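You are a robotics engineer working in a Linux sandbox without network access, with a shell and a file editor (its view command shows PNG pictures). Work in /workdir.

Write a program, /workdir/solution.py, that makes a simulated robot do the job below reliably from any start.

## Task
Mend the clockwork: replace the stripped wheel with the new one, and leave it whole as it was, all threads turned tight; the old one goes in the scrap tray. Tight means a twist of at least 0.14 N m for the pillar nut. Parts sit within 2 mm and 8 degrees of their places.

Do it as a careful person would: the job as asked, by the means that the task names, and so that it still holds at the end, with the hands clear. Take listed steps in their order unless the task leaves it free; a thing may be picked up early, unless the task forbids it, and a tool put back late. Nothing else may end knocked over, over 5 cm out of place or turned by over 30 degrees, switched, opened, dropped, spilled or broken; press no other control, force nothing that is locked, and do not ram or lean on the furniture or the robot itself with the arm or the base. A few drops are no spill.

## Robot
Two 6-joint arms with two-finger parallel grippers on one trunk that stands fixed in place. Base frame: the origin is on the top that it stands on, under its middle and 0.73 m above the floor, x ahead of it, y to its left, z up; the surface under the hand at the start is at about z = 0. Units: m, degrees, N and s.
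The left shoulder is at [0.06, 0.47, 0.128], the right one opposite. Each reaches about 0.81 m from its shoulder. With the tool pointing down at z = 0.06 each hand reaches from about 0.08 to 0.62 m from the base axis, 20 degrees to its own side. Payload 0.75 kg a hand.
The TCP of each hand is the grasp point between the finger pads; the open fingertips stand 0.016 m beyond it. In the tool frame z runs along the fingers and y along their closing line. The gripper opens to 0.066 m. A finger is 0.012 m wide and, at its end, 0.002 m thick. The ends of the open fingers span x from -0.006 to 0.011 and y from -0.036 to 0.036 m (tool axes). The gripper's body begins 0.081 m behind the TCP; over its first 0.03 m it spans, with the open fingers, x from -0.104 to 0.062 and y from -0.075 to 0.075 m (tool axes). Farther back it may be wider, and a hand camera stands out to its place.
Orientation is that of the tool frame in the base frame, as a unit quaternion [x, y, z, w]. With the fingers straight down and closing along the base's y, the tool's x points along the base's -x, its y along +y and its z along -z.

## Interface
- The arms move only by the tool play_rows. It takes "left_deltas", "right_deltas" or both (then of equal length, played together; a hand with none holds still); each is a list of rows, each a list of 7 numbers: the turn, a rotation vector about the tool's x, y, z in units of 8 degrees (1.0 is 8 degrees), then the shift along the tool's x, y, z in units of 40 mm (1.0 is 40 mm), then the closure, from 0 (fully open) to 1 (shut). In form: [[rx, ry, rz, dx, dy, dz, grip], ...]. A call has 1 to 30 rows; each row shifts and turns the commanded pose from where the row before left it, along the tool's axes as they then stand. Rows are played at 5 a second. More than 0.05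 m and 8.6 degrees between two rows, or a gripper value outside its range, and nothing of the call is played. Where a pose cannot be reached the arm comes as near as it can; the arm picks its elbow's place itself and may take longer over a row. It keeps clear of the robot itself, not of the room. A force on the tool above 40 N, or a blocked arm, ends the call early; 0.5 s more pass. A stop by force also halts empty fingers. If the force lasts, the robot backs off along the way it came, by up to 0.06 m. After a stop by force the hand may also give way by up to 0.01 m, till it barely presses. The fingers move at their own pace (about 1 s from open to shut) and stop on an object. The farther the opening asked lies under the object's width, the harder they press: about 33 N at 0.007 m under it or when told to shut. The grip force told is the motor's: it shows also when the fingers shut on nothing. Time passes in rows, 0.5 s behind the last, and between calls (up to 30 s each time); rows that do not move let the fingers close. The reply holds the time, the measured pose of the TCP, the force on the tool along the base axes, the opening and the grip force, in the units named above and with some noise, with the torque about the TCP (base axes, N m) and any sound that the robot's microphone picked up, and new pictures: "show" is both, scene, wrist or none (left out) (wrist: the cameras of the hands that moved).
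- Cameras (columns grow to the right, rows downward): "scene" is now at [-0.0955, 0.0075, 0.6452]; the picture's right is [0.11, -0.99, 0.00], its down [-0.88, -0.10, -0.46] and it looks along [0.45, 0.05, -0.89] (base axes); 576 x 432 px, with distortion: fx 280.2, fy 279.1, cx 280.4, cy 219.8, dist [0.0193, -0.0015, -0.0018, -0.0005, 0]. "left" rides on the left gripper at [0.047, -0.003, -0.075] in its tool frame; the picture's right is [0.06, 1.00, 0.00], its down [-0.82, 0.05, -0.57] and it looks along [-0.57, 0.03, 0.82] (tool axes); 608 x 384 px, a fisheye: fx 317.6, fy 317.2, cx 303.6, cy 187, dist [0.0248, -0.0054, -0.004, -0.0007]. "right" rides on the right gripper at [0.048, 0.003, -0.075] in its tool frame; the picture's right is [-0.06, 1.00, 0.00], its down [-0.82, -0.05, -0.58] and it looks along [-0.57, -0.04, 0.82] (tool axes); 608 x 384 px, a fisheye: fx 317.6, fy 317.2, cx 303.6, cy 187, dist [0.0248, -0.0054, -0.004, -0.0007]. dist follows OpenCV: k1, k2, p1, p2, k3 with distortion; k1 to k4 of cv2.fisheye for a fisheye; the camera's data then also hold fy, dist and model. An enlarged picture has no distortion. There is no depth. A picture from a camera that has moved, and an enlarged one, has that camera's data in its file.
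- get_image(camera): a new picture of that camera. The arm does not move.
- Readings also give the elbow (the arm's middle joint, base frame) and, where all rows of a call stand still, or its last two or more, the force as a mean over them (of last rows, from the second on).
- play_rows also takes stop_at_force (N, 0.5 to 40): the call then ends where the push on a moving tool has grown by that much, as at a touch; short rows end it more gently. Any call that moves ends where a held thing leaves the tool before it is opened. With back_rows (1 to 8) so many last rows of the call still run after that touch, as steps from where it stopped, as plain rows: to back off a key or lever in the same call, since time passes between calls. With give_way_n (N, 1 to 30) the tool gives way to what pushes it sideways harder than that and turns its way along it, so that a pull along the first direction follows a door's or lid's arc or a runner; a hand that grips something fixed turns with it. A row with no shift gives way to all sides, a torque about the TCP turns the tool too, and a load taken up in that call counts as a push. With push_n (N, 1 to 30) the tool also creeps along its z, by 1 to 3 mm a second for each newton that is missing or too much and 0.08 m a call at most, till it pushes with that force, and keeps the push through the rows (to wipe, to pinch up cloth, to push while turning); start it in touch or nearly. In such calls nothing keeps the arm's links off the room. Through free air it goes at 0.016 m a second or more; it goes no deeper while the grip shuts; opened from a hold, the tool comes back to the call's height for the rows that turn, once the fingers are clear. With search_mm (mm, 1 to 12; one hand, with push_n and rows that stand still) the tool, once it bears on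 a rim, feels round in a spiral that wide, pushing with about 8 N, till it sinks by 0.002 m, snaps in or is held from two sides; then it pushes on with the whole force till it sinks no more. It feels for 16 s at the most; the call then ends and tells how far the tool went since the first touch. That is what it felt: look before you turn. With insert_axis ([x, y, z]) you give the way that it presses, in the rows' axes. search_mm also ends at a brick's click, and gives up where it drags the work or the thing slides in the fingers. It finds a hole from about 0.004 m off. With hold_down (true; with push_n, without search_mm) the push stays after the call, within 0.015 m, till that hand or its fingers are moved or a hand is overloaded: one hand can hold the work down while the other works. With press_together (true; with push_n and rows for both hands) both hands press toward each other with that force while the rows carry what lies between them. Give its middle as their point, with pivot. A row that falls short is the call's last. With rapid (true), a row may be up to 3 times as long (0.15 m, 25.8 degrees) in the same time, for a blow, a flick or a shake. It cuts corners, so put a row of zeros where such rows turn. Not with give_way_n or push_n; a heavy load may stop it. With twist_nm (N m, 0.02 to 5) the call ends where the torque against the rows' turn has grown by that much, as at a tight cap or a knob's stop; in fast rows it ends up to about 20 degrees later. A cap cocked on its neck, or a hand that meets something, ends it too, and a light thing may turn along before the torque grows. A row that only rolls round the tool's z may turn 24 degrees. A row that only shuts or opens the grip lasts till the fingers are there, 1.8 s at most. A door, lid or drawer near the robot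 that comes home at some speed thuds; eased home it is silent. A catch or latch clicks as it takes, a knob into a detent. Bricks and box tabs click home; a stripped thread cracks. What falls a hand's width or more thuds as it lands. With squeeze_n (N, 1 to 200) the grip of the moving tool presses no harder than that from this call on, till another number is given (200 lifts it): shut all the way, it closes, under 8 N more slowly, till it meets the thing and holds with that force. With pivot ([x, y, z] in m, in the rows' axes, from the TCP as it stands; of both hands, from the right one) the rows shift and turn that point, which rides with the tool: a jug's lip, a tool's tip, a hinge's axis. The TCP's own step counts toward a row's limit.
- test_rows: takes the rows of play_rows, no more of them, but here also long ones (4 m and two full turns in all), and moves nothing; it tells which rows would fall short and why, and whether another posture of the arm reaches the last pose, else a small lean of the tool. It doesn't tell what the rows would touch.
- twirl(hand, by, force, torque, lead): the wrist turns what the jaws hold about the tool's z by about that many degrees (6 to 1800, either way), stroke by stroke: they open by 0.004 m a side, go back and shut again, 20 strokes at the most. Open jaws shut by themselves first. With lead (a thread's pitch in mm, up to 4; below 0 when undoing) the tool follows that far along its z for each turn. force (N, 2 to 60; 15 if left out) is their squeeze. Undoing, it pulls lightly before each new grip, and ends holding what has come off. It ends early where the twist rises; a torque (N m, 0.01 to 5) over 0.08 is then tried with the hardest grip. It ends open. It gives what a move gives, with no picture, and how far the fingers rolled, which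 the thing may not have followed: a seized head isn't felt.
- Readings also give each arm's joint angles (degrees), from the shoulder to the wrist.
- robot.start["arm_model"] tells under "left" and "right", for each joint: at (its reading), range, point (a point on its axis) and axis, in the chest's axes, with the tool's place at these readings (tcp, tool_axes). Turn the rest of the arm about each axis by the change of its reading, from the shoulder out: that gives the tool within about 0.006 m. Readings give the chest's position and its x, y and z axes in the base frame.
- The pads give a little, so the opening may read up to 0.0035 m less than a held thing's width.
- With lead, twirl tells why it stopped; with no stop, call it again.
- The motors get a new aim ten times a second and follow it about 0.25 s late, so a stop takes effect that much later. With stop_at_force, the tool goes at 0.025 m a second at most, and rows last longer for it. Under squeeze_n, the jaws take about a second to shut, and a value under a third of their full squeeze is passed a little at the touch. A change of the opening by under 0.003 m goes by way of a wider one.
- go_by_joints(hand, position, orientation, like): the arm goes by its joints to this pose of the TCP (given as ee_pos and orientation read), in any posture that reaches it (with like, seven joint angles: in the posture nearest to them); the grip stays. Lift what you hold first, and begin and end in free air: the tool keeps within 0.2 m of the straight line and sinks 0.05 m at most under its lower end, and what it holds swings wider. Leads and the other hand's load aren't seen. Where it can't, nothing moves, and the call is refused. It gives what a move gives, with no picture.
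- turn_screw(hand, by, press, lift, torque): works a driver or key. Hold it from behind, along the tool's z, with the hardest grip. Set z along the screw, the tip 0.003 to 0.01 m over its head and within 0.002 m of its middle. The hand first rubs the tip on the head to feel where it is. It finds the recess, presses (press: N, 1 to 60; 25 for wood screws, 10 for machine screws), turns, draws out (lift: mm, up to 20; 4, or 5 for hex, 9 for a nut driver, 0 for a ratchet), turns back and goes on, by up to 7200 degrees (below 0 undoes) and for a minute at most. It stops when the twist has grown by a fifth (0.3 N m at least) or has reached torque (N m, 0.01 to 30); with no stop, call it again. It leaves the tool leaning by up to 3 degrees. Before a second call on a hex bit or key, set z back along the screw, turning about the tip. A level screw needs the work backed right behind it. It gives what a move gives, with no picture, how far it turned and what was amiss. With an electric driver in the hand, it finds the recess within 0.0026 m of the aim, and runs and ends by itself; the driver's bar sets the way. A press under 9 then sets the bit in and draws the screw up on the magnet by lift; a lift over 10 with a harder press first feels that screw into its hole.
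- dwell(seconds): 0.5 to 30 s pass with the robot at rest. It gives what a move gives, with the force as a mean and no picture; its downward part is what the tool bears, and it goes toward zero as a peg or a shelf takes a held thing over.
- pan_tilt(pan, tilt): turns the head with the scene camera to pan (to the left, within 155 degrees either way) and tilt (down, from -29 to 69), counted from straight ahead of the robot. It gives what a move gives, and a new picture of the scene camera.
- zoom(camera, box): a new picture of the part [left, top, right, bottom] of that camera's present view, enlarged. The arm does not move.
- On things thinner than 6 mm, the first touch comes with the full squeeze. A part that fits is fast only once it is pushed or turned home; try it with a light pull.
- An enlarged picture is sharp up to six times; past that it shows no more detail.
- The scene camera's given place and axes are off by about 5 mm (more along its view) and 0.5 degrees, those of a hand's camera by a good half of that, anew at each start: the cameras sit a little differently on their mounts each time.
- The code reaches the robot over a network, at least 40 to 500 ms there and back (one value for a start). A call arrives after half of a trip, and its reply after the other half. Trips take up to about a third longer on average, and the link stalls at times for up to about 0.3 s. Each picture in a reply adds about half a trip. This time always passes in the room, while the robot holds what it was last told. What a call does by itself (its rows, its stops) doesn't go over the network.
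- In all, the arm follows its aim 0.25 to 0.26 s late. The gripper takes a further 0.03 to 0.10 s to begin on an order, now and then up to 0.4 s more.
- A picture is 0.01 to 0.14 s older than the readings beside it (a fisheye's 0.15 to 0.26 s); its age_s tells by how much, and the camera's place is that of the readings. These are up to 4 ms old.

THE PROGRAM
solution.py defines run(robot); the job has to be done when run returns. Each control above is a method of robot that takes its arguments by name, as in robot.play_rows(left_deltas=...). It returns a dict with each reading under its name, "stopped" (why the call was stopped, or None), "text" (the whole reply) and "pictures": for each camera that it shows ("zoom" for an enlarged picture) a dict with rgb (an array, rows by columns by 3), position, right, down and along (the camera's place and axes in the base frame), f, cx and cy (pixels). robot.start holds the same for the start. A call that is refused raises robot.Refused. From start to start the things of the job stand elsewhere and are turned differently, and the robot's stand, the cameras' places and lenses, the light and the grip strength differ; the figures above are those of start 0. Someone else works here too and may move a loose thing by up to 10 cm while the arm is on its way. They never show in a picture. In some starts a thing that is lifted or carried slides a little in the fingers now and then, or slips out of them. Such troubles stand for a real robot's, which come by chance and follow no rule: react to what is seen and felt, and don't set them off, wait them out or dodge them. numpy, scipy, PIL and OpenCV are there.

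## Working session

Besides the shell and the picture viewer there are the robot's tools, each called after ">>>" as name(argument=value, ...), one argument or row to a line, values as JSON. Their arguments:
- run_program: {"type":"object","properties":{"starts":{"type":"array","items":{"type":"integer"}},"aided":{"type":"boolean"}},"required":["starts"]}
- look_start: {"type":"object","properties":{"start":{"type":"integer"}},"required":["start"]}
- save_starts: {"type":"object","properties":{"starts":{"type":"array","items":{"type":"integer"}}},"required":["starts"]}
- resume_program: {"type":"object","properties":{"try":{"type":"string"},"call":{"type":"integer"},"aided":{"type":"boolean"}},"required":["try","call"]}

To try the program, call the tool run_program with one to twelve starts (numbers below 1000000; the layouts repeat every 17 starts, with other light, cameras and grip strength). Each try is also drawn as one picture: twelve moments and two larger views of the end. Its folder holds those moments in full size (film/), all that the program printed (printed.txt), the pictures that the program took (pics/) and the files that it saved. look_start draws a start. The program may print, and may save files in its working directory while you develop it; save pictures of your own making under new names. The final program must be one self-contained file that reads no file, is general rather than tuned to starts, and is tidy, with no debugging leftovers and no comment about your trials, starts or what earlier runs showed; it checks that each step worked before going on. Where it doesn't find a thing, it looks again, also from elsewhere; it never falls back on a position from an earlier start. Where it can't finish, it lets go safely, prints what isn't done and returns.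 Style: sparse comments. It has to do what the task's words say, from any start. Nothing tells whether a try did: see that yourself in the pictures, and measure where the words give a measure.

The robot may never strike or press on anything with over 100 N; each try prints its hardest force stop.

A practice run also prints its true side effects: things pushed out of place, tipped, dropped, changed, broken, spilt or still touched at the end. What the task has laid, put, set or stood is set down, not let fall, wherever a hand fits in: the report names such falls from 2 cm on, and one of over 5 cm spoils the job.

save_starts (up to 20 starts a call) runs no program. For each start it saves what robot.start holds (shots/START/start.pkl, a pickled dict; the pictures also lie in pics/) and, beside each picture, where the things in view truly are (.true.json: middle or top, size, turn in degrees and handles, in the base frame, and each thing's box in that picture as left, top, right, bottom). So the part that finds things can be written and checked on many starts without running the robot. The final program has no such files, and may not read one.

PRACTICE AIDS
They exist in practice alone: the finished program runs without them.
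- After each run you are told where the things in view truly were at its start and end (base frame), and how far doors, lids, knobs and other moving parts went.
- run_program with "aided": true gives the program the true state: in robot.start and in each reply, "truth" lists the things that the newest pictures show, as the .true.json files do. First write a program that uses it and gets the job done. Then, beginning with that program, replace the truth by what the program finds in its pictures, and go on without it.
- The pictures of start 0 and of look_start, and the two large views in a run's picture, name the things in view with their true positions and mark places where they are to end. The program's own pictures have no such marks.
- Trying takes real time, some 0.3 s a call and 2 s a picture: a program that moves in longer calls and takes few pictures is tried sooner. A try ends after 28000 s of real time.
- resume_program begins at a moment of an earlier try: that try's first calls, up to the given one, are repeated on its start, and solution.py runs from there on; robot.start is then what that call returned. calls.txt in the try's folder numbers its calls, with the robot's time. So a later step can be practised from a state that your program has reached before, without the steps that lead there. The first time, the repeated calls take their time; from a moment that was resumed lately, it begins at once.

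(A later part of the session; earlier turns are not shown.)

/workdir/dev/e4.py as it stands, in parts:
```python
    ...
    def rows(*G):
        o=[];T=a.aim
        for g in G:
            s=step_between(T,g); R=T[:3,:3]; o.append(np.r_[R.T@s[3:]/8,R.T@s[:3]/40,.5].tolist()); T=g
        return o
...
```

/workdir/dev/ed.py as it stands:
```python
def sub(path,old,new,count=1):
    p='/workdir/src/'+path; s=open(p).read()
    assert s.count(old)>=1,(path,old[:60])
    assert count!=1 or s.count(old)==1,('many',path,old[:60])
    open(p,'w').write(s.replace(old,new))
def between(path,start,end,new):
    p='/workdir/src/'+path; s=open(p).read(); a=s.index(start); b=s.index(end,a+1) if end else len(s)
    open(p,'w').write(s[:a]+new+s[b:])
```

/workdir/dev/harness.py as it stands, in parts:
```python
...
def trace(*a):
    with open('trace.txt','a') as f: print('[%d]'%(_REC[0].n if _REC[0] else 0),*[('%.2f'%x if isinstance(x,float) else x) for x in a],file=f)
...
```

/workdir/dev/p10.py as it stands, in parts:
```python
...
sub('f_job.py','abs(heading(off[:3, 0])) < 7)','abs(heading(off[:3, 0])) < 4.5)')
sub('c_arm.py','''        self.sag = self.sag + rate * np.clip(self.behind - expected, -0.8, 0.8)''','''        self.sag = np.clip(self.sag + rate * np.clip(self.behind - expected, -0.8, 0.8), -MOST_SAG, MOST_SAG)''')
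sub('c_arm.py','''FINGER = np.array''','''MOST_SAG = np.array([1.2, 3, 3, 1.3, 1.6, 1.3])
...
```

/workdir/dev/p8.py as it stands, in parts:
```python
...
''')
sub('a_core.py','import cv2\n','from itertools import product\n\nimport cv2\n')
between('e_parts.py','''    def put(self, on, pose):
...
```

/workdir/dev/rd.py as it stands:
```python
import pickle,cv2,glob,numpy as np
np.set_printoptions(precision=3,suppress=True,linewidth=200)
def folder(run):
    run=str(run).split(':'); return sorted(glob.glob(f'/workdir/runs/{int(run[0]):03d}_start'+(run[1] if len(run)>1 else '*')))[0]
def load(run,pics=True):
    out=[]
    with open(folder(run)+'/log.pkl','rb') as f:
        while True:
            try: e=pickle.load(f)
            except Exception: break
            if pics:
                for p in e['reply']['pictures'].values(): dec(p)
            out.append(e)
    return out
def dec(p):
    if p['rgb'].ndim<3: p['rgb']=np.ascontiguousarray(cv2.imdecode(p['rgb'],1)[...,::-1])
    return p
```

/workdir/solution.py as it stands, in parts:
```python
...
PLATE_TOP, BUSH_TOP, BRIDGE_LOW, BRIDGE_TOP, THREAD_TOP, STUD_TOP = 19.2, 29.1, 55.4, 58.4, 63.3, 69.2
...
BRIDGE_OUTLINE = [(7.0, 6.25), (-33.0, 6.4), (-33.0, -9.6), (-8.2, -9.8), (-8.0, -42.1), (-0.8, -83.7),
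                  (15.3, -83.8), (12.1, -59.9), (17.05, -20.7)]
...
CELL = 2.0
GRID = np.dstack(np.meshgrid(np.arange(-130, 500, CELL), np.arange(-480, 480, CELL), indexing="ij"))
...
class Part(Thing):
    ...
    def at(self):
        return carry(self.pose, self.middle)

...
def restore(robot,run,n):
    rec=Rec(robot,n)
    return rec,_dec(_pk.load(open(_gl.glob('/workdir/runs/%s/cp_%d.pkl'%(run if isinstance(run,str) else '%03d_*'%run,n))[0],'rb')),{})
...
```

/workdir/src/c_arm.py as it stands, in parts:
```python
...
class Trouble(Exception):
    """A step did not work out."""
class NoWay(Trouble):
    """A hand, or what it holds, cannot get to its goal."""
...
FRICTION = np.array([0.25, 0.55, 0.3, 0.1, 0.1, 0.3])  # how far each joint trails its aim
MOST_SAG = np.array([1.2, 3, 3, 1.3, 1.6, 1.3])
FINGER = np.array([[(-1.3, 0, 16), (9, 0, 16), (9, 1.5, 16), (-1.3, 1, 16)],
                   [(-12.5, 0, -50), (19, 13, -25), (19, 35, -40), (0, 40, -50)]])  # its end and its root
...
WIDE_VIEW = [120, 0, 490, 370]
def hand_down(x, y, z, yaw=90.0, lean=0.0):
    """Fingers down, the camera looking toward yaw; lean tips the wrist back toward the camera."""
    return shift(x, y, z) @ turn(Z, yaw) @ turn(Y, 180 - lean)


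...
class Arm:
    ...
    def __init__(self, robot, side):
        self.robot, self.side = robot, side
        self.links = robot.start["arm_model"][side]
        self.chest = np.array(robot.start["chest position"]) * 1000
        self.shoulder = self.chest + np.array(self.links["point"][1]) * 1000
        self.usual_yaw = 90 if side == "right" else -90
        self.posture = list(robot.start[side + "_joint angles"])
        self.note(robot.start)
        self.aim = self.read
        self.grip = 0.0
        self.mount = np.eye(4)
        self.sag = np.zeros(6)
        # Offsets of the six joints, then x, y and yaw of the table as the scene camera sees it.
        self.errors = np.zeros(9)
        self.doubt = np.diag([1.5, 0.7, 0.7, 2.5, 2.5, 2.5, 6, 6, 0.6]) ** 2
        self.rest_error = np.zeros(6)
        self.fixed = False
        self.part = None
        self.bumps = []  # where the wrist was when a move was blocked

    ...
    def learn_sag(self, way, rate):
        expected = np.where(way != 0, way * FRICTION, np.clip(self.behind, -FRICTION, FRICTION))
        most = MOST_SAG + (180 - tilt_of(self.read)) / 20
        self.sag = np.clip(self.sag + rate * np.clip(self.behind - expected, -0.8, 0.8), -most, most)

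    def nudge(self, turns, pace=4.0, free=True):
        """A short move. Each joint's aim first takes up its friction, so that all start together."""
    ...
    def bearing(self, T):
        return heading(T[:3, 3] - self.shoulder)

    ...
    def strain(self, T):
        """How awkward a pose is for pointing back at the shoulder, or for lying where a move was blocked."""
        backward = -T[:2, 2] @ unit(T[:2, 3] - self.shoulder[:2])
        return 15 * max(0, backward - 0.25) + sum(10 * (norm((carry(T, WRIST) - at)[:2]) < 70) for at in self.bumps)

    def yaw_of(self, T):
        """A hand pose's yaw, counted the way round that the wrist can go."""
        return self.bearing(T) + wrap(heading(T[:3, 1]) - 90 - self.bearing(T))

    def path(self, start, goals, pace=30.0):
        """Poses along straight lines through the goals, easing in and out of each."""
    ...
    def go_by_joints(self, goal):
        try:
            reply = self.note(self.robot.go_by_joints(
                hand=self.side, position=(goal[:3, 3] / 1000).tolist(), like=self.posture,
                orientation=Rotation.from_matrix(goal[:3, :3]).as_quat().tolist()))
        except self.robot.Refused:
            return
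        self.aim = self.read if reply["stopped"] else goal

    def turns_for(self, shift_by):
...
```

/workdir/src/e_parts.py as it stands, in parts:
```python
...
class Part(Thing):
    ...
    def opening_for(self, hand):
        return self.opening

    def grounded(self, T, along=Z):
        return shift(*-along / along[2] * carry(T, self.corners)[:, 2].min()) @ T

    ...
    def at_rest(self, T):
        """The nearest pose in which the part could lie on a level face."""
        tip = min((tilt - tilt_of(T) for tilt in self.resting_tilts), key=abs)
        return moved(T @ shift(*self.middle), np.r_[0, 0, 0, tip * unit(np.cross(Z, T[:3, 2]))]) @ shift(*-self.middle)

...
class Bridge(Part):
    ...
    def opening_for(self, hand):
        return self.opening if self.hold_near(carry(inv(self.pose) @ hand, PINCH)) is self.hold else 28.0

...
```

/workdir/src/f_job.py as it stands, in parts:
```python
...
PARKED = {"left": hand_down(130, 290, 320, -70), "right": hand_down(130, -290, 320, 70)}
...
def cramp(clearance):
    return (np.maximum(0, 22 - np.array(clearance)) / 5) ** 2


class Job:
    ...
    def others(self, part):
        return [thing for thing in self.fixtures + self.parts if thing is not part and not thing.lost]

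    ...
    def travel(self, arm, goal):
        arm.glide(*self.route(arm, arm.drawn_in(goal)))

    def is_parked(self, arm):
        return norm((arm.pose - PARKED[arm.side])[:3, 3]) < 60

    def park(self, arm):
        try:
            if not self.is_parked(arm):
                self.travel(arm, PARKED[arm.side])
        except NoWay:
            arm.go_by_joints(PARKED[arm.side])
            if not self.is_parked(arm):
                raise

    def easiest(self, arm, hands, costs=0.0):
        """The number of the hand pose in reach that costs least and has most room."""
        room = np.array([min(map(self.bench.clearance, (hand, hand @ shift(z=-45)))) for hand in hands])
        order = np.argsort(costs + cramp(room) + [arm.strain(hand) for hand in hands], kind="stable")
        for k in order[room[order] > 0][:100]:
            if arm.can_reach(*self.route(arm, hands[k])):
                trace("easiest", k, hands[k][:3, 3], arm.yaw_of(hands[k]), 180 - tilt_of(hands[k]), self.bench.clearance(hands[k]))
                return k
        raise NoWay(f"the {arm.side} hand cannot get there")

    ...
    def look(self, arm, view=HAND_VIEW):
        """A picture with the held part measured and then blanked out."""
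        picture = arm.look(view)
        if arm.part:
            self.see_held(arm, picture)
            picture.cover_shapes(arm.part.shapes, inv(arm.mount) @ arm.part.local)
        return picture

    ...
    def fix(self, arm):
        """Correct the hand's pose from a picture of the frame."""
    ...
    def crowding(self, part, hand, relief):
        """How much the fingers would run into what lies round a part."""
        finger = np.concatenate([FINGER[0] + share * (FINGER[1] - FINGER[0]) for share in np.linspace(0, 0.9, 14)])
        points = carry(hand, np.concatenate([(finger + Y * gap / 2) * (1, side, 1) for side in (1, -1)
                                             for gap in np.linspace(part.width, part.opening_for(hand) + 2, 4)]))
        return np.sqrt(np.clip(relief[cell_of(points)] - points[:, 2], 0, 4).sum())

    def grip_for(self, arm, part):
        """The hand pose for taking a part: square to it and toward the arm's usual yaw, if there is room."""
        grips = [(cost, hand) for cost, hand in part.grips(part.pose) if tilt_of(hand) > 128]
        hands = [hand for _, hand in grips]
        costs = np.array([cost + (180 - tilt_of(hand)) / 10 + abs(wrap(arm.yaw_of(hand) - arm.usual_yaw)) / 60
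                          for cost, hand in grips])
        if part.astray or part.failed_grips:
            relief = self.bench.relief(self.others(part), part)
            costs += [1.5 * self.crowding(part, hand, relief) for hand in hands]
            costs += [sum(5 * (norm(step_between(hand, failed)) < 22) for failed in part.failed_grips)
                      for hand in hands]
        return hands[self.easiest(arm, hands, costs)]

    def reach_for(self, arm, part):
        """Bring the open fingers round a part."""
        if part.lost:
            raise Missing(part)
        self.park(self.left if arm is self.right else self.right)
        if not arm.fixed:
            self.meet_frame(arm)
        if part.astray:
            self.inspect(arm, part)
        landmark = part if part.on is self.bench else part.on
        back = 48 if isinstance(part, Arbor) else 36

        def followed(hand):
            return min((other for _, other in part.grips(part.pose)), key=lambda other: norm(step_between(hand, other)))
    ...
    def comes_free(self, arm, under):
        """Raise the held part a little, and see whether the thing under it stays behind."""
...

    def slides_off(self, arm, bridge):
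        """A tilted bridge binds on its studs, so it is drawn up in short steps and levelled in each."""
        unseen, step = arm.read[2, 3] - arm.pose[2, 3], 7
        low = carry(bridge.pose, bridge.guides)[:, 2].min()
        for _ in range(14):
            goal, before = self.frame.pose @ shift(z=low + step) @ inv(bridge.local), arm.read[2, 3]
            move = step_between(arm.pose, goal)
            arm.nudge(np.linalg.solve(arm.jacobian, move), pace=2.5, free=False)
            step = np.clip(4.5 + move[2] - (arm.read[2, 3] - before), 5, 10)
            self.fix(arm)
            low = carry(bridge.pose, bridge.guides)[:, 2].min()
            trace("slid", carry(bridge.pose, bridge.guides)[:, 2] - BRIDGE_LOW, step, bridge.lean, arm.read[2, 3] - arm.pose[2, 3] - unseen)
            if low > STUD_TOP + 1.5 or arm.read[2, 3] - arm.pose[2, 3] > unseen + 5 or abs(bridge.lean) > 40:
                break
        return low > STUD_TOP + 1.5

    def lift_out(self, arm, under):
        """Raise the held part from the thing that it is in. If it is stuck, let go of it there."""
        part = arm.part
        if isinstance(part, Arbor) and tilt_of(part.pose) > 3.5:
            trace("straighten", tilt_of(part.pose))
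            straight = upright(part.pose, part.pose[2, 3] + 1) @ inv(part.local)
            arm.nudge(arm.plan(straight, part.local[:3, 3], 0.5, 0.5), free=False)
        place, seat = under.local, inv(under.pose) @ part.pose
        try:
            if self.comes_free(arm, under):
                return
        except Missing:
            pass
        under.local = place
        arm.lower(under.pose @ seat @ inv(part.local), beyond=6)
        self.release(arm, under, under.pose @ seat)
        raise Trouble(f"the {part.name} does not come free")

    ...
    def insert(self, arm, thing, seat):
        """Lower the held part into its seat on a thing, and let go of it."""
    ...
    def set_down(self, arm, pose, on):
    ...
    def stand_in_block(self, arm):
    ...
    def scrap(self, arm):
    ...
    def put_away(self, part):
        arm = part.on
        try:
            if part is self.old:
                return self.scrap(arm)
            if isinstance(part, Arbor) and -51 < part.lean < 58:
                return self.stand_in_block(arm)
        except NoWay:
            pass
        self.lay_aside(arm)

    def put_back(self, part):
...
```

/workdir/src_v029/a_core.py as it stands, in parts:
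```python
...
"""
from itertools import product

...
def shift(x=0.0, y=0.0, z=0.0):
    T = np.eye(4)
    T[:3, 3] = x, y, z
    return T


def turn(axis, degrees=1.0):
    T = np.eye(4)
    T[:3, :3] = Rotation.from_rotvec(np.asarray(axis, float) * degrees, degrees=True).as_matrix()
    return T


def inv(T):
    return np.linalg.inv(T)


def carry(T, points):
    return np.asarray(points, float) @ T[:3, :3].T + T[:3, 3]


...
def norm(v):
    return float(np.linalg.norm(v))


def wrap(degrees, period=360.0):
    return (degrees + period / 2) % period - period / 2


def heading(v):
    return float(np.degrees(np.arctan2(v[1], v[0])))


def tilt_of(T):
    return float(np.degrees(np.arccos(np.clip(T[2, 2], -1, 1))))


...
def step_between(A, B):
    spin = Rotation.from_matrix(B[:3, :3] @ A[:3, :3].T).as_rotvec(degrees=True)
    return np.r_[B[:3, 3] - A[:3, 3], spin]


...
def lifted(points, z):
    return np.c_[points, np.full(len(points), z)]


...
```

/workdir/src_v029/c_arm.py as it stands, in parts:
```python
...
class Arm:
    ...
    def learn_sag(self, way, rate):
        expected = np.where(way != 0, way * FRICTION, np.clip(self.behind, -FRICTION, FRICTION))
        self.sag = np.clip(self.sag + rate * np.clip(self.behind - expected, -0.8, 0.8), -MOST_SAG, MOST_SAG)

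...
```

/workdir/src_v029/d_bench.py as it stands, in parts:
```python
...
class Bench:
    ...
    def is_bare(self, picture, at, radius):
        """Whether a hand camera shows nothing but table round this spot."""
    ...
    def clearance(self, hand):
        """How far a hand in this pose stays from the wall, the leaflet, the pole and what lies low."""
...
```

```bash
cd /workdir/dev; cat > /tmp/e.py <<'E'
import sys; sys.path.insert(0,'/workdir/dev')
from ed import *
between('f_job.py','        spots = spots[np.argsort(np.linalg.norm(spots - best, axis=1))]','        if may_tip:','''        spots = spots[np.argsort(np.linalg.norm(spots - best, axis=1))][:400:3]
        most = 66 if part is self.bridge else 42
        lean = np.clip(part.lean, -32, most) if abs(part.lean) < 156 else wrap(part.lean, 180)
        level = hand_down(0, 0, 0, arm.usual_yaw, lean) @ part.local
        if part.period == 360 and tilt_of(level) < 15:
            level = turn(Z, -heading(level[:3, 0])) @ level
        level = part.grounded(shift(*-carry(level, part.middle)) @ level)
        ways = [turn(Z, a) @ level for a in (0, -60, 60, -110, 110, 180)]
        poses, costs = [shift(*at) @ T for at in spots for T in ways], 0.0
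        if tilt_of(level) > 15:  # it will not lie upright, so leave room for the grip that rights it
            grips = [min(part.grips(part.at_rest(T)), key=lambda grip: grip[0])[1] for T in ways]
            hands = [shift(*at, 20) @ hand for at in spots for hand in grips]
            costs = cramp([self.bench.clearance(hand) for hand in hands]) + [arm.strain(hand) for hand in hands]
        pose = poses[self.easiest(arm, [pose @ inv(part.local) for pose in poses], costs)]
        self.bad_spots.append((carry(pose, part.middle), 0))  # until the part has been laid there
        self.travel(arm, pose @ inv(part.local) @ shift(z=-50))
        if not self.bench.is_bare(self.look(arm, WIDE_VIEW), carry(pose, part.middle)[:2], radius - 14):
            raise Trouble("something lies on the spot")
        may_tip = abs(part.lean) > 12 or isinstance(part, Arbor)
        self.set_down(arm, pose, self.bench)
        self.bad_spots.pop()
''')
E
python3 /tmp/e.py; W=170 ./tr.sh 29 75 668 692 "TRUE" | head -32;  W=170 ./tr.sh 29 75 385 440 "TRUE\|lower\|glide" | head -60
```

```text
[669] closed anchor 3.60
[672] held anchor 0.35 [0.42 -0.06 -0.18 0.05 0.6 0.62] 0.44 [1.27 -0.15 -0.06 0.06 4.16 0.47] 3.60
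[672] === STEP 17 put_away anchor
[673] easiest 4 [63.29 -225.64 52.9 ] 96.06 36.75 38.00
[674] glide [59.9 -220.77 109.1 ] 95.26 [-1.55 1.46 1.38 1.93 -3.69 -2.65] [-1. 1. 1. -1. -1. 1.]
[675] held anchor 0.64 [0.13 0.03 0.03 -0. -0.02 0.21] 0.65 [0.01 0.03 0.14 -0.02 -0.39 0.22] 3.60
[675] see block 0.89 [0.15 -0.21 0.78 -0.05 0.01 0.24] [37.4 -169.47 0.78] 0.05 1.91
[675] settle [-1.57 -6.5 -36.97 -2.18 6.54 1.11] 6.68 [0.06 1.09 0.07 0.13 -1.6 -0.3 ] 4.80
[676] settle [0.82 4.21 -35.88 0.2 0.25 0.75] 4.29 [-0.18 1.33 0.07 0.37 -1.6 -0.54] -5.50
[677] settle [-0.89 2.84 -33.17 0.63 0.64 0.81] 2.98 [-0.42 1.28 0.07 0.61 -1.6 -0.78] -3.40
[678] settle [-1.54 -0.46 -19.28 0.49 0.43 0.78] 1.60 [-0.66 1.31 0.26 0.85 -1.6 -1.02] 4.10
[679] settle [-2.97 0.91 -6.06 0.73 0.62 1.5 ] 3.11 [-0.71 1.41 0.42 1.09 -1.6 -1.26] 4.30
[680] settle [-2.17 2.73 -0.71 1.19 1.01 1.23] 3.49 [-0.86 1.48 0.57 1.3 -1.6 -1.3 ] 2.00
[681] settle [-3.64 4.28 0.11 0.92 0.47 1.74] 5.62 [-1.1 1.48 0.67 1.3 -1.6 -1.3 ] 1.40
[682] settle [-2.93 5.44 3.01 1.58 0.48 1.79] 6.18 [-1.14 1.53 0.67 1.3 -1.6 -1.3 ] 0.40
[683] settle [-5.21 4.95 1.88 1.38 0.9 2.02] 7.19 [-1.14 1.53 0.67 1.3 -1.6 -1.3 ] -0.30
[684] settle [-4.37 6.43 1.78 1.65 0.72 1.89] 7.78 [-1.14 1.53 0.67 1.3 -1.6 -1.3 ] -3.20
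[685] settle [-3.71 5.66 3.13 1.74 0.63 1.84] 6.77 [-1.14 1.57 0.67 1.3 -1.6 -1.3 ] 1.70
[685] TROUBLE something is in the way of the right hand
[687] glide [134.85 -290.98 322.36] 67.03 [-0.86 0.26 0.77 0.26 -1.37 -1.28] [-1. 1. -1. -1. 1. 1.]
[690] oblong frame 0.59 [174.74 75.78 -0.07] 0.67 0.26
[691] oblong block 0.89 [37.2 -169.26 0.67] 1.67 0.06
[692] oblong scrap tray 0.65 [77.5 303.46 -1.02] 172.19 0.64
[692] === STEP 18 put_away anchor
[385] settle [0.83 -0.29 1.39 0.44 -0.29 -0.14] 0.88 [0.32 -0.61 0.58 0.38 -1.23 -0.69] 0.70
[386] fix 0.65 [0.07 -0.12 -0.11 -0.03 -0. 0.06]
[386] see anchor 0.72 [0.03 -0.04 -0.01 -0.11 0.16 -0.01] [178.26 17.39 19.49] 3.24 8.32
[387] settle [-0.76 -1.54 -24.56 0.37 0.11 -0.08] 1.72 [0.32 -0.61 0.58 0.38 -1.23 -0.69] -0.60
[388] settle [0.7 -0.05 -10.21 -0.07 -0.12 -0.14] 0.70 [0.32 -0.61 0.64 0.32 -1.33 -0.69] 2.70
[389] settle [-0.11 0.49 -2.19 0.36 0.07 0.05] 0.51 [0.32 -0.52 0.59 0.35 -1.21 -0.73] 1.30
[390] settle [0.52 0.39 0.99 0.13 -0.21 0.12] 0.65 [0.32 -0.52 0.56 0.27 -1.19 -0.74] 1.70
[391] fix 0.63 [-0.38 -0.01 -0.04 -0.12 -0. -0.03]
[392] closed anchor 4.00
[395] held anchor 0.58 [-0.1 -0.18 -0.04 0.09 -0.22 -1.55] 0.57 [-0.1 -0.23 -0.12 0.19 -0.3 -1.52] 4.00
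[395] fix 0.65 [0.27 0.25 0.08 0.03 -0.13 0.05]
[395] free by 4.05
[400] held anchor 0.56 [-0.03 0.05 0. -0. -0.05 0.26] 0.56 [0.13 0.04 -0.79 -0.1 -0.48 0.05] 4.00
[400] === STEP 12 put_away anchor
[401] easiest 2 [57.69 -156.17 49.86] 130.70 0.29 46.95
[403] held anchor 0.59 [-0.01 0.02 -0. -0.05 -0.17 -0.12] 0.58 [-0.05 0.04 -0.07 -0.08 -0.33 -0.13] 4.00
[403] see block 0.89 [0.51 0.07 0.41 -0.02 -0.03 0.06] [36.87 -161.21 0.41] 0.04 5.38
[403] settle [-3.43 -4.62 -44.99 -1.88 0.28 -0.68] 5.76 [0.32 -0.43 0.82 0.27 -1.47 -0.74] 3.30
[404] settle [-1.34 -0.99 -44.79 -1.1 -0.1 0.53] 1.67 [0.32 -0.43 0.82 0.39 -1.37 -0.94] 0.10
[405] settle [0.78 -0.2 -29.51 0.06 -0.46 0.03] 0.80 [0.32 -0.41 0.86 0.39 -1.42 -1.02] 2.20
[406] settle [0.53 -0.03 -13.87 0.02 -0.4 -0.3 ] 0.53 [0.32 -0.39 0.86 0.39 -1.45 -0.99] 2.60
[407] settle [-0.15 1.55 -4.29 -0.17 0. 0.09] 1.56 [0.32 -0.22 0.76 0.51 -1.47 -1.18] 3.10
[408] settle [0.6 1.51 -0.91 0.05 -0.13 -0.04] 1.63 [0.32 -0.13 0.76 0.48 -1.53 -1.18] 1.30
[409] settle [0.59 -0.05 -0.6 -0.17 -0.02 -0.05] 0.59 [0.32 -0.13 0.76 0.47 -1.57 -1.18] -1.10
[410] held anchor 0.52 [0. 0.04 -0.1 0.05 0.11 0.51] 0.52 [0.16 0.05 -0.41 0.05 0.13 0.41] 4.00
[410] see block 0.76 [0.11 -0.08 -0.13 -0.09 -0.05 0.05] [36.98 -161.29 0.28] 0.14 5.42
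[410] settle [0.72 -0.07 -6.81 -0.21 0.04 0.51] 0.72 [0.32 -0.13 0.76 0.47 -1.57 -1.18] -1.10
[411] settle [0.81 -0.58 -1.84 0.17 -0.03 -0.2 ] 1.00 [0.32 -0.06 0.76 0.39 -1.52 -1.08] 2.20
[412] settle [-0.65 0.92 0.55 -0.02 0.39 0.28] 1.13 [0.32 -0.06 0.68 0.48 -1.47 -1.24] 0.80
[413] settle [0.63 -0.22 0.64 -0.15 0.1 -0.08] 0.67 [0.32 -0.06 0.68 0.44 -1.49 -1.2 ] -0.90
[414] settle [0.25 1.05 0.51 0.11 0.1 -0.08] 1.08 [0.32 -0.06 0.63 0.38 -1.49 -1.12] -1.90
[415] settle [0.23 0.87 0.51 0. 0.14 -0.08] 0.90 [0.32 -0.06 0.63 0.38 -1.53 -1.11] -0.60
[416] settle [0.23 0.77 0.41 0. 0.14 -0.08] 0.81 [0.32 -0.06 0.63 0.36 -1.6 -1.08] -1.50
[417] settle [0.23 0.67 0.41 0. 0.14 -0.08] 0.71 [0.32 -0.06 0.63 0.34 -1.6 -1.04] -0.90
[418] settle [0.13 0.57 0.31 0. 0.14 -0.08] 0.59 [0.32 -0.06 0.63 0.32 -1.6 -1.01] -1.30
[423] inserted anchor 4.61
[426] held anchor 0.58 [0.04 -0.01 -0.01 -0.06 -0.08 -0.12] 0.57 [-0.04 0.01 -0.34 -0.1 -0.53 -0.02] 4.00
[426] see block 0.89 [0.15 -0.45 0.33 0.03 -0.05 -0.22] [37.13 -161.74 0.61] 0.15 5.20
[426] settle [-0.46 -3.81 -41.11 -0.78 0.28 -0.06] 3.84 [0.3 -0.15 0.87 0.32 -1.6 -0.97] 3.50
[427] settle [-0.35 1.1 -40.57 0.34 0.25 -0.03] 1.16 [0.3 -0.15 0.87 0.33 -1.6 -0.95] -1.30
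[428] settle [0.16 0.85 -25.11 0.25 0.21 -0.22] 0.87 [0.3 -0.13 0.89 0.38 -1.6 -0.99] 2.30
[429] settle [0.64 1.25 -9.35 -0.17 0.31 -0.15] 1.41 [0.3 -0. 0.77 0.44 -1.56 -1.1 ] 3.40
[430] settle [0.91 0.28 -1.19 0.58 0.54 -0.06] 0.95 [0.3 -0.04 0.77 0.46 -1.57 -1.17] 1.60
[431] held anchor 0.50 [-0.03 0.02 -0.02 -0.03 0.01 0.13] 0.53 [-0.15 0.01 0.09 -0.15 -0.11 0.14] 4.00
[431] see block 0.77 [-0.16 0.26 -0.33 -0.03 0.08 -0.06] [36.97 -161.48 0.28] 0.12 5.14
[431] settle [0.8 0.51 -7.56 0.58 0.6 0.01] 0.95 [0.3 -0.04 0.77 0.46 -1.57 -1.17] 1.60
[432] settle [0.94 0.94 -1.25 -0.4 0.63 0. ] 1.34 [0.3 -0.04 0.73 0.45 -1.59 -1.17] -0.10
[433] settle [1.56 -0.59 -0.32 -0.72 0.14 -0.37] 1.66 [0.17 0.01 0.73 0.53 -1.52 -1.24] 2.10
[434] settle [-0.25 -0.03 -0.13 -0.54 0.56 -0.02] 0.25 [0.17 0.01 0.73 0.53 -1.53 -1.23] -0.60
[439] inserted anchor 4.06
```

```bash
cd /workdir/dev; cat > t39.py <<'E'
import glob,re,sys,numpy as np
from rd import *
np.set_printoptions(precision=1,suppress=True,linewidth=200)
for run in sys.argv[1:]:
    L={e['n']:e for e in load(run,False)}; seen=[]
    print(run)
    for l in open(folder(run)+'/trace.txt'):
        if ' glide ' in l:
            m=re.findall(r'\[([^\[\]]*)\]',l); e=L[int(m[0])]
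            if 'right_deltas' not in e['args']: continue
            b=np.array(m[2].split(),float); w=np.array(m[3].split(),float)
            q=np.array(e['reply']['right_joint angles'])[[0,1,3,4,5,6]]
            if any(np.abs(q-p).max()<22 for p in seen): continue
            seen.append(q)
            print('  ',m[0],q.round(0),b-w*np.array([0.25, 0.55, 0.3, 0.1, 0.1, 0.3]),w)
E
python3 t39.py 29:75 29:80; python3 - <<'E'
import glob,re,numpy as np
np.set_printoptions(precision=2,suppress=True,linewidth=200)
M=np.array([1.2, 3, 3, 1.3, 1.6, 1.3])
for d in sorted(glob.glob('/workdir/runs/02[3-9]_start*')):
    S=[]
    for l in open(d+'/trace.txt'):
        if ' settle ' in l:
            m=re.findall(r'\[([^\[\]]*)\]',l); S.append(np.array(m[2].split(),float))
    S=np.array(S); print(d[-11:],(np.abs(S)>=M-1e-3).mean(0),end='\n')
E
```

```text
29:75
   1 [ 69.  30.  49.   0. 103.  68.] [-0.2 -0.3 -0.2  0.1  0.2 -0.1] [ 1. -1.  1.  1. -1.  1.]
   18 [ 77.  33.  61.  -0.  87. -13.] [-0.  -0.9 -1.   0.2  0.2 -0.2] [ 1.  1. -1. -1.  1. -1.]
   99 [ 66.  18.  95.   3.  67. -19.] [ 0.2 -1.2 -0.1 -0.1 -0.   0.3] [-1.  1.  1.  1. -1. -1.]
   243 [ 69. -30.  97.   3. 113.   6.] [-1.7  0.2  1.2  0.3 -1.6 -2.1] [-1. -1. -1.  1.  1. -1.]
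   275 [ 48.  -4. 128.  18.  44. 134.] [ 0.   1.1 -0.4  0.8 -1.4 -1.3] [ 1.  1.  1.  1. -1. -1.]
   333 [ 86.  39.  57. -18.  95.  21.] [ 0.3 -0.6  0.2  0.1 -1.2 -0.3] [ 1.  1. -1. -1.  1.  1.]
   352 [  49.   24.   89.   21.   70. -107.] [ 0.5  0.5 -0.5  0.5 -0.6 -0.8] [-1.  1.  1.  1. -1. -1.]
   383 [ 76.  33.  67.   3.  85. -59.] [-0.2 -0.9  0.4  0.5 -1.2 -0.7] [ 1. -1.  1. -1. -1. -1.]
   402 [ 90.  -7. 120.   3.  66. -35.] [ 0.6 -0.4  1.   0.2 -1.6 -0.7] [-1.  1.  1.  1. -1. -1.]
   559 [ 83.  10. 108.  -3.  62. -80.] [ 0.2  0.4  0.3  0.2 -1.5 -1.3] [ 1.  1.  1. -1. -1.  1.]
   631 [ -18.   -8.  141.   46.   67. -126.] [ 1.6  1.8 -0.2  0.9 -1.8 -1.4] [-1.  1.  1.  1. -1. -1.]
   652 [ 22. -13. 127.   3.  69. -65.] [ 0.5  1.1  0.2  0.2 -1.8 -0.9] [-1.  1.  1. -1. -1. -1.]
   656 [ 40.   8. 115. -15.  80. -32.] [ 0.4  1.  -0.3 -0.2 -1.4 -0.1] [ 1.  1.  1. -1. -1.  1.]
   674 [ 98. -43. 157. -13.  29.  18.] [-1.3  0.9  1.1  2.  -3.6 -2.9] [-1.  1.  1. -1. -1.  1.]
   714 [ 90. -44. 157.   6.  29.  -6.] [-1.6  0.8  1.   4.1 -2.4 -5.5] [ 1.  1.  1.  1. -1. -1.]
   947 [ 31. -10. 137.  47.  50. -91.] [ 0.2  1.8  0.2  2.1 -1.4 -3.1] [-1.  1.  1.  1. -1. -1.]
29:80
   1 [ -0. -30.  98.  -0. 113.   0.] [0.4 0.2 0.1 0.2 0.2 0.4] [-1. -1.  1. -1.  1. -1.]
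   15 [ 76.  31.  65.   0.  86. -12.] [ 0.  -1.2 -0.5  0.1 -0.2 -0.3] [ 1.  1. -1. -1.  1. -1.]
   90 [ 69.  16.  99.   1.  65. -19.] [-0.7 -0.9 -0.5  0.1 -0.2  0.4] [ 1.  1.  1.  1. -1. -1.]
   235 [ 68. -27.  97.   2. 110.   1.] [ 0.2 -0.3 -0.3 -0.2 -0.   0.3] [-1. -1. -1.  1.  1.  1.]
   249 [ 65.  58.  32.  12. 102.  46.] [-0.  -1.4  0.2 -0.1 -0.4  0.1] [-1.  1. -1. -1. -1. -1.]
   271 [49. 18. 96. 14. 71. 66.] [-0.6 -1.3  0.5  0.1 -0.7 -0.2] [ 1.  1.  1.  1. -1. -1.]
   317 [ 31.   0. 123.  18.  50. 113.] [-0.7 -1.2  0.4  0.2 -0.8 -0.2] [ 1.  1.  1.  1. -1. -1.]
   339 [ 47.  -0. 114.   2.  67. -42.] [-0.3 -1.3  0.4  0.  -0.4  0.1] [-1.  1. -1. -1. -1. -1.]
   343 [ 18.   2. 135.  54.  44.  71.] [-1.1 -0.8  0.1  0.5  0.2 -0.8] [ 1.  1.  1.  1. -1. -1.]
   361 [ -25.    3.  153.   60.   78. -156.] [-1.6 -0.2  0.1 -0.1  0.3 -0.9] [ 1.  1.  1.  1. -1. -1.]
   379 [  37.  -10.  136.    2.   54. -139.] [-0.8 -0.8  0.1 -0.2 -0.2  0.1] [ 1.  1.  1.  1. -1. -1.]
   416 [ 64.  25.  86.  29.  61. -51.] [-0.6 -2.4  0.7 -0.  -0.6 -0.1] [ 1.  1.  1.  1. -1. -1.]
   568 [72. 25. 87.  3. 73. 12.] [-0.8 -1.3  0.7 -0.2 -0.3  0.3] [ 1.  1.  1.  1. -1. -1.]
   594 [ 73.  16.  92.   1.  72. -84.] [ 0.1 -1.4  0.4 -0.2 -0.6  0.1] [ 1.  1. -1. -1. -1. -1.]
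   598 [  72.   19.   96.    1.   64. -166.] [-0.7 -1.3  0.5 -0.2 -0.7 -0.3] [ 1.  1.  1.  1. -1. -1.]
   614 [ 54.  32.  80. -15.  95. -31.] [-0.2 -1.6  0.9 -0.3 -0.5  0.3] [-1.  1.  1.  1. -1.  1.]
   681 [84. 31. 75.  2. 74. 51.] [ 0.1 -1.5  0.7 -0.2 -0.5  0.6] [ 1.  1.  1.  1. -1. -1.]
   700 [ 59.   7. 113.   2.  59. 170.] [-0.5 -1.3  0.3 -0.4 -0.1  0.6] [ 1.  1.  1.  1. -1. -1.]
   715 [ 60.   4. 119.   1.  55.  83.] [ 0.  -1.  -0.  -0.4 -0.1  0.3] [ 1.  1.  1.  1. -1. -1.]
   751 [ 60.  59.  32.  28. 102.   8.] [-0.1 -2.8  2.8 -0.4 -1.5 -0.6] [-1.  1. -1. -1. -1. -1.]
   786 [ 46.  30.  90.  45.  60. 101.] [-0.9 -0.9  0.6 -0.6 -0.3  0.6] [ 1.  1.  1.  1. -1. -1.]
   819 [ 59.  46.  52.  10.  91. 133.] [-0.9 -0.5  0.5 -0.2  0.1  0.3] [ 1.  1.  1. -1. -1. -1.]
   880 [  67.   29.   70.    1.   80. -150.] [ 0.2  0.  -0.7 -0.2  0.6  0.3] [-1.  1. -1.  1.  1. -1.]
   912 [ 67.  30.  70.   1.  80. 108.] [-0.4 -0.1 -0.6 -0.2  0.7  0.2] [-1.  1. -1.  1.  1.  1.]
   1039 [  52.   -4.  117.    1.   65. -105.] [-0.5 -0.1 -0.5 -0.6  1.2  0.2] [-1.  1. -1.  1. -1. -1.]
023_start40 [0. 0. 0. 0. 0. 0.]
023_start41 [0. 0. 0. 0. 0. 0.]
023_start42 [0. 0. 0. 0. 0. 0.]
023_start43 [0. 0. 0. 0. 0. 0.]
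024_start44 [0. 0. 0. 0. 0. 0.]
024_start46 [0. 0. 0. 0. 0. 0.]
024_start47 [0. 0. 0. 0. 0. 0.]
024_start48 [0. 0. 0. 0. 0. 0.]
024_start49 [0. 0. 0. 0. 0. 0.]
024_start50 [0. 0. 0. 0. 0. 0.]
024_start54 [0.02 0.   0.   0.01 0.01 0.  ]
024_start62 [0. 0. 0. 0. 0. 0.]
025_start47 [0.   0.   0.04 0.   0.   0.  ]
025_start51 [0.04 0.   0.   0.   0.   0.  ]
025_start52 [0. 0. 0. 0. 0. 0.]
025_start53 [0.16 0.   0.   0.   0.   0.08]
026_start55 [0.   0.   0.   0.01 0.   0.01]
026_start56 [0.   0.   0.   0.01 0.   0.  ]
026_start57 [0.   0.   0.   0.17 0.   0.17]
026_start64 [0.   0.   0.   0.01 0.   0.  ]
027_start58 [0. 0. 0. 0. 0. 0.]
027_start59 [0.   0.   0.   0.27 0.   0.28]
027_start60 [0.   0.   0.   0.12 0.17 0.13]
027_start61 [0. 0. 0. 0. 0. 0.]
027_start63 [0. 0. 0. 0. 0. 0.]
027_start65 [0. 0. 0. 0. 0. 0.]
027_start66 [0. 0. 0. 0. 0. 0.]
027_start67 [0. 0. 0. 0. 0. 0.]
028_start68 [0. 0. 0. 0. 0. 0.]
028_start72 [0. 0. 0. 0. 0. 0.]
028_start75 [0.11 0.   0.   0.07 0.11 0.11]
028_start80 [0. 0. 0. 0. 0. 0.]
029_start73 [0. 0. 0. 0. 0. 0.]
029_start75 [0.33 0.   0.   0.31 0.5  0.44]
029_start78 [0.   0.   0.   0.   0.   0.04]
029_start80 [0.   0.   0.   0.14 0.   0.11]
```

```bash
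cd /workdir/dev; cat > /tmp/e.py <<'E'
import sys; sys.path.insert(0,'/workdir/dev')
from ed import *
sub('c_arm.py','''        most = MOST_SAG + (180 - tilt_of(self.read)) / 20
        self.sag = np.clip(self.sag + rate * np.clip(self.behind - expected, -0.8, 0.8), -most, most)''',
'''        self.sag = np.clip(self.sag + rate * np.clip(self.behind - expected, -0.8, 0.8), -MOST_SAG, MOST_SAG)''')
sub('c_arm.py','MOST_SAG = np.array([1.2, 3, 3, 1.3, 1.6, 1.3])','MOST_SAG = np.array([1.8, 3, 3, 2, 2, 2])')
sub('c_arm.py','''        self.aim = self.read
        self.grip = 0.0
''','''        self.aim = self.read
        self.adrift = False  # a call that is cut short leaves the robot's own aim known only roughly
        self.grip = 0.0
''')
sub('c_arm.py','''                self.aim = self.read
                if not''','''                self.aim, self.adrift = self.read, True
                if not''')
sub('c_arm.py','''        self.aim = self.read if reply["stopped"] else goal
''','''        self.adrift, self.sag = bool(reply["stopped"]), np.zeros(6)
        self.aim = self.read if self.adrift else goal
''')
between('f_job.py','    def park(self, arm):','    def easiest','''    def park(self, arm):
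        if not self.is_parked(arm):
            with suppress(NoWay):
                self.travel(arm, PARKED[arm.side])
        if arm.adrift:
            arm.go_by_joints(PARKED[arm.side])
        if not self.is_parked(arm):
            raise NoWay(f"the {arm.side} arm cannot get out of the way")

''')
sub('f_job.py','''        self.park(self.left if arm is self.right else self.right)
        if not arm.fixed:''','''        for other in self.arms:
            if other is not arm or arm.adrift:
                self.park(other)
        if not arm.fixed:''')
between('f_job.py','    def slides_off','    def lift_out','''    def slides_off(self, arm, bridge):
        """The bridge binds on its studs if it is tilted or pushed aside. So it is drawn up in short steps
        and levelled in each, and where an end stays behind it is shifted a little."""
        unseen, step = arm.read[2, 3] - arm.pose[2, 3], 7
        besides = [(0, 0.3), (0, 0.9), (0.7, -0.4), (-0.7, -0.4), (0, 0)]
        low = carry(bridge.pose, bridge.guides)[:, 2].min()
        for _ in range(18):
            goal = self.frame.pose @ shift(*besides[0], low + step) @ inv(bridge.local)
            move, height, lean = step_between(arm.pose, goal), arm.read[2, 3], bridge.lean
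            arm.nudge(np.linalg.solve(arm.jacobian, move), pace=2.5, free=False)
            self.fix(arm)
            low = carry(bridge.pose, bridge.guides)[:, 2].min()
            step = np.clip(4.5 + move[2] - (arm.read[2, 3] - height), 5, 10)
            stuck, dragged = abs(bridge.lean - lean) > 2, arm.read[2, 3] - arm.pose[2, 3] > unseen + 5
            if stuck:
                step, besides = 1, besides[1:]
            trace("slid", carry(bridge.pose, bridge.guides)[:, 2] - BRIDGE_LOW, step, bridge.lean, arm.read[2, 3] - arm.pose[2, 3] - unseen, (carry(inv(self.frame.pose) @ bridge.pose, bridge.guides) - bridge.guides)[:, :2].ravel())
            if low > STUD_TOP + 1.5 or dragged or len(besides) + stuck < 2:
                break
        return low > STUD_TOP + 1.5

''')
sub('f_job.py','''        try:
            if self.comes_free(arm, under):
                return
        except Missing:
            pass
''','''        with suppress(Missing, NoWay):
            if self.comes_free(arm, under):
                return
''')
sub('f_job.py','''        try:
            if part is self.old:
                return self.scrap(arm)
            if isinstance(part, Arbor) and -51 < part.lean < 58:
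                return self.stand_in_block(arm)
        except NoWay:
            pass
''','''        with suppress(NoWay):
            if part is self.old:
                return self.scrap(arm)
            if isinstance(part, Arbor) and -51 < part.lean < 58:
                return self.stand_in_block(arm)
''')
sub('f_job.py','''        if part.astray or part.failed_grips:
''','''        if part.on is self.bench:
''')
sub('f_job.py','''            costs += [sum(5 * (norm(step_between(hand, failed)) < 22) for failed in part.failed_grips)
                      for hand in hands]
''','''            for failed in part.failed_grips:
                costs += [np.interp(norm(step_between(hand, failed)), (10, 50), (7, 0)) for hand in hands]
''')
sub('a_core.py','from itertools import','from contextlib import suppress\nfrom itertools import')
E
python3 /tmp/e.py; head -20 ../src/a_core.py; ./mk.sh e20; cat > gp.py <<'E'
# gp.py run:start:cp ... : rank the grips for the bridge at a checkpoint
import sys,os; from rd import *
os.makedirs('/tmp/rp',exist_ok=True); os.chdir('/tmp/rp')
g={}; exec(open('/workdir/solution.py').read(),g); globals().update({k:v for k,v in g.items() if k not in('load','folder','dec')})
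ims=[]
for a in sys.argv[1:]:
    run_,n=a.rsplit(':',1); L=load(run_,False)
    class R:
        class Refused(Exception): pass
        start=L[0]['reply']
    rec,j=restore(R(),os.path.basename(folder(run_)),int(n))
    part,arm=j.bridge,j.right; part.failed_grips=[]; arm.bumps=[]
    ts=[t for e in L if e['n']<=int(n) for t in e['reply'].get('truth') or [] if t['name']=='train bridge' and 'centre' in t]
    print(a,'at',part.at,tilt_of(part.pose),'true',ts[-1]['centre'],ts[-1]['tilt'],'frame',j.frame.pose[:3,3])
    relief=j.bench.relief(j.others(part),part); rows=[]
    for k,(c,h) in enumerate(part.grips(part.pose)):
        if tilt_of(h)<=128: continue
        room=min(map(j.bench.clearance,(h,h@shift(z=-45))))
        if room<=0: continue
        cs=[c,(180-tilt_of(h))/10+abs(wrap(arm.yaw_of(h)-90))/60,1.5*j.crowding(part,h,relief),cramp(room),arm.strain(h)]
        rows.append((sum(cs),k,np.array(cs),h))
    rows.sort(key=lambda r:r[0]); seen=set()
    for s,k,cs,h in rows:
        if k//5 in seen: continue
        seen.add(k//5); print('  hold',k//5,'lean',part.leans[k%5],'sum %.1f'%s,cs,'yaw-bearing %d'%(arm.yaw_of(h)-arm.bearing(h)))
    im=cv2.cvtColor(np.uint8(np.clip(np.sqrt(np.maximum(relief,0))*30+20,0,255)),cv2.COLOR_GRAY2BGR); S=6
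    im=cv2.resize(im,None,fx=S,fy=S,interpolation=0); px=lambda P:np.int32(((P[:,:2]-GRID[0,0])/CELL*S+S/2)[:,::-1])
    cv2.polylines(im,[px(carry(part.pose,lifted(BRIDGE_OUTLINE,0)))],True,(0,255,255),2)
    h=rows[0][3]
    for side in(1,-1): cv2.polylines(im,[px(carry(h,(FINGER[0]+Y*part.opening_for(h)/2)*(1,side,1)))],True,(0,0,255),2)
    c=px(part.at[None])[0]; ims.append(im[c[1]-220:c[1]+220,c[0]-220:c[0]+220][::-1,::-1])
cv2.imwrite('/workdir/pics/a.png',np.hstack(ims))
E
python3 gp.py 29:78:325 29:73:272 29:73:824 29:80:811
```

```text
"""Mend the clockwork: swap the stripped wheel for the new one.

Lengths are in mm and angles in degrees. Poses are 4 x 4 matrices.
"""
from contextlib import suppress
from itertools import product

import cv2
import numpy as np
from scipy.spatial.transform import Rotation


# ---------------------------------------------------------------- geometry

X, Y, Z = np.eye(3)


def shift(x=0.0, y=0.0, z=0.0):
    T = np.eye(4)
    T[:3, 3] = x, y, z
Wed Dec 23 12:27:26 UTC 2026
29:78:325 at [ 61.85 -94.42   4.57] 0.6136160113299747 true [0.056, -0.096, 0.004] 6 frame [126.29  16.34   0.  ]
  hold 6 lean 0 sum 9.4 [9.   0.41 0.   0.   0.  ] yaw-bearing 24
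  hold 7 lean 0 sum 13.8 [9.   2.72 0.   2.07 0.  ] yaw-bearing -155
  hold 2 lean 0 sum 16.3 [8.   1.37 3.34 3.58 0.  ] yaw-bearing -80
  hold 3 lean 0 sum 23.6 [ 8.    1.76  2.83 11.04  0.  ] yaw-bearing 98
  hold 0 lean 0 sum 24.7 [ 0.    0.26 22.53  1.87  0.  ] yaw-bearing 13
  hold 4 lean 0 sum 29.8 [ 9.    1.37  8.66 10.78  0.  ] yaw-bearing -81
  hold 1 lean 0 sum 36.1 [ 7.    2.87 24.11  2.16  0.  ] yaw-bearing -166
29:73:272 at [ 224.53 -131.83   12.47] 26.729705473945014 true [0.22, -0.131, 0.013] 27 frame [175.68 -35.35   0.  ]
  hold 0 lean 0 sum 16.9 [ 0.    2.82 13.99  0.06  0.  ] yaw-bearing 18
  hold 5 lean -30 sum 17.0 [14.    1.68  1.36  0.    0.  ] yaw-bearing 102
  hold 4 lean 30 sum 17.5 [14.    1.98  1.55  0.    0.  ] yaw-bearing -76
  hold 2 lean 0 sum 19.7 [8.   4.32 7.4  0.   0.  ] yaw-bearing -74
  hold 3 lean 0 sum 20.3 [8.   4.03 8.24 0.   0.  ] yaw-bearing 104
  hold 6 lean 0 sum 21.5 [9.   2.7  9.84 0.   0.  ] yaw-bearing 31
  hold 1 lean 0 sum 26.6 [ 7.    5.53 14.08  0.    0.  ] yaw-bearing -160
  hold 7 lean 0 sum 27.2 [9.   5.65 9.37 3.21 0.  ] yaw-bearing -147
29:73:824 at [ 202.35 -171.24   10.84] 157.8184914191735 true [0.198, -0.17, 0.012] 157 frame [175.83 -35.99   0.  ]
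  hold 8 lean 0 sum -2.9 [-28.     2.33  22.81   0.     0.  ] yaw-bearing -39
  hold 0 lean 0 sum 24.3 [0.   4.77 9.74 9.74 0.  ] yaw-bearing -131
  hold 5 lean 30 sum 26.6 [14.    2.74  9.88  0.    0.  ] yaw-bearing 139
  hold 4 lean 0 sum 27.6 [ 9.    3.26 15.29  0.    0.  ] yaw-bearing -40
  hold 2 lean -15 sum 28.5 [10.5   1.77 16.14  0.1   0.  ] yaw-bearing -40
  hold 3 lean 15 sum 28.7 [10.5   2.68 15.56  0.    0.  ] yaw-bearing 138
  hold 6 lean 0 sum 31.6 [9.   4.93 9.16 8.49 0.  ] yaw-bearing -133
  hold 7 lean 0 sum 33.2 [ 9.    2.51 10.61 11.13  0.  ] yaw-bearing 45
29:80:811 at [259.17  -9.67  11.63] 166.96650483171155 true [0.256, -0.006, 0.012] 167 frame [174.48  61.58   0.  ]
  hold 0 lean 0 sum 3.1 [0.   3.11 0.   0.   0.  ] yaw-bearing 132
  hold 8 lean 0 sum 6.1 [-28.     6.4   10.3   17.39   0.  ] yaw-bearing -132
  hold 1 lean 0 sum 9.5 [7.   2.49 0.   0.   0.  ] yaw-bearing -46
  hold 7 lean 0 sum 11.6 [9.   2.64 0.   0.   0.  ] yaw-bearing -60
  hold 6 lean -15 sum 13.5 [11.5   1.96  0.    0.    0.  ] yaw-bearing 118
  hold 3 lean 0 sum 18.8 [8.   1.61 9.16 0.   0.  ] yaw-bearing 45
  hold 5 lean 0 sum 19.8 [9.   1.61 9.16 0.   0.  ] yaw-bearing 46
  hold 2 lean 0 sum 21.2 [8.   3.99 9.16 0.   0.  ] yaw-bearing -133
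  hold 4 lean 0 sum 22.2 [9.   3.99 9.16 0.   0.  ] yaw-bearing -133[ERROR:0@0.194] global loadsave.cpp:1669 imencodeWithMetadata imencode(): can't encode data: OpenCV(4.12.0) /io/opencv/modules/imgcodecs/src/grfmt_base.cpp:215: error: (-10:Unknown error code -10) Raw image encoder error: Maximum supported image dimension is 65500 pixels in function 'throwOnError'

[ERROR:0@0.194] global loadsave.cpp:1669 imencodeWithMetadata imencode(): can't encode data: OpenCV(4.12.0) /io/opencv/modules/imgcodecs/src/grfmt_base.cpp:215: error: (-10:Unknown error code -10) Raw image encoder error: Maximum supported image dimension is 65500 pixels in function 'throwOnError'

[ERROR:0@0.194] global loadsave.cpp:1669 imencodeWithMetadata imencode(): can't encode data: OpenCV(4.12.0) /io/opencv/modules/imgcodecs/src/grfmt_base.cpp:215: error: (-10:Unknown error code -10) Raw image encoder error: Maximum supported image dimension is 65500 pixels in function 'throwOnError'

[ERROR:0@0.263] global loadsave.cpp:1669 imencodeWithMetadata imencode(): can't encode data: OpenCV(4.12.0) /io/opencv/modules/imgcodecs/src/grfmt_base.cpp:215: error: (-10:Unknown error code -10) Raw image encoder error: Maximum supported image dimension is 65500 pixels in function 'throwOnError'

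[ERROR:0@0.263] global loadsave.cpp:1669 imencodeWithMetadata imencode(): can't encode data: OpenCV(4.12.0) /io/opencv/modules/imgcodecs/src/grfmt_base.cpp:215: error: (-10:Unknown error code -10) Raw image encoder error: Maximum supported image dimension is 65500 pixels in function 'throwOnError'

[ERROR:0@0.263] global loadsave.cpp:1669 imencodeWithMetadata imencode(): can't encode data: OpenCV(4.12.0) /io/opencv/modules/imgcodecs/src/grfmt_base.cpp:215: error: (-10:Unknown error code -10) Raw image encoder error: Maximum supported image dimension is 65500 pixels in function 'throwOnError'

[ERROR:0@0.386] global loadsave.cpp:1669 imencodeWithMetadata imencode(): can't encode data: OpenCV(4.12.0) /io/opencv/modules/imgcodecs/src/grfmt_base.cpp:215: error: (-10:Unknown error code -10) Raw image encoder error: Maximum supported image dimension is 65500 pixels in function 'throwOnError'

[ERROR:0@0.386] global loadsave.cpp:1669 imencodeWithMetadata imencode(): can't encode data: OpenCV(4.12.0) /io/opencv/modules/imgcodecs/src/grfmt_base.cpp:215: error: (-10:Unknown error code -10) Raw image encoder error: Maximum supported image dimension is 65500 pixels in function 'throwOnError'

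[ERROR:0@0.386] global loadsave.cpp:1669 imencodeWithMetadata imencode(): can't encode data: OpenCV(4.12.0) /io/opencv/modules/imgcodecs/src/grfmt_base.cpp:215: error: (-10:Unknown error code -10) Raw image encoder error: Maximum supported image dimension is 65500 pixels in function 'throwOnError'

[ERROR:0@0.462] global loadsave.cpp:1669 imencodeWithMetadata imencode(): can't encode data: OpenCV(4.12.0) /io/opencv/modules/imgcodecs/src/grfmt_base.cpp:215: error: (-10:Unknown error code -10) Raw image encoder error: Maximum supported image dimension is 65500 pixels in function 'throwOnError'

[ERROR:0@0.462] global loadsave.cpp:1669 imencodeWithMetadata imencode(): can't encode data: OpenCV(4.12.0) /io/opencv/modules/imgcodecs/src/grfmt_base.cpp:215: error: (-10:Unknown error code -10) Raw image encoder error: Maximum supported image dimension is 65500 pixels in function 'throwOnError'

[ERROR:0@0.462] global loadsave.cpp:1669 imencodeWithMetadata imencode(): can't encode data: OpenCV(4.12.0) /io/opencv/modules/imgcodecs/src/grfmt_base.cpp:215: error: (-10:Unknown error code -10) Raw image encoder error: Maximum supported image dimension is 65500 pixels in function 'throwOnError'
```

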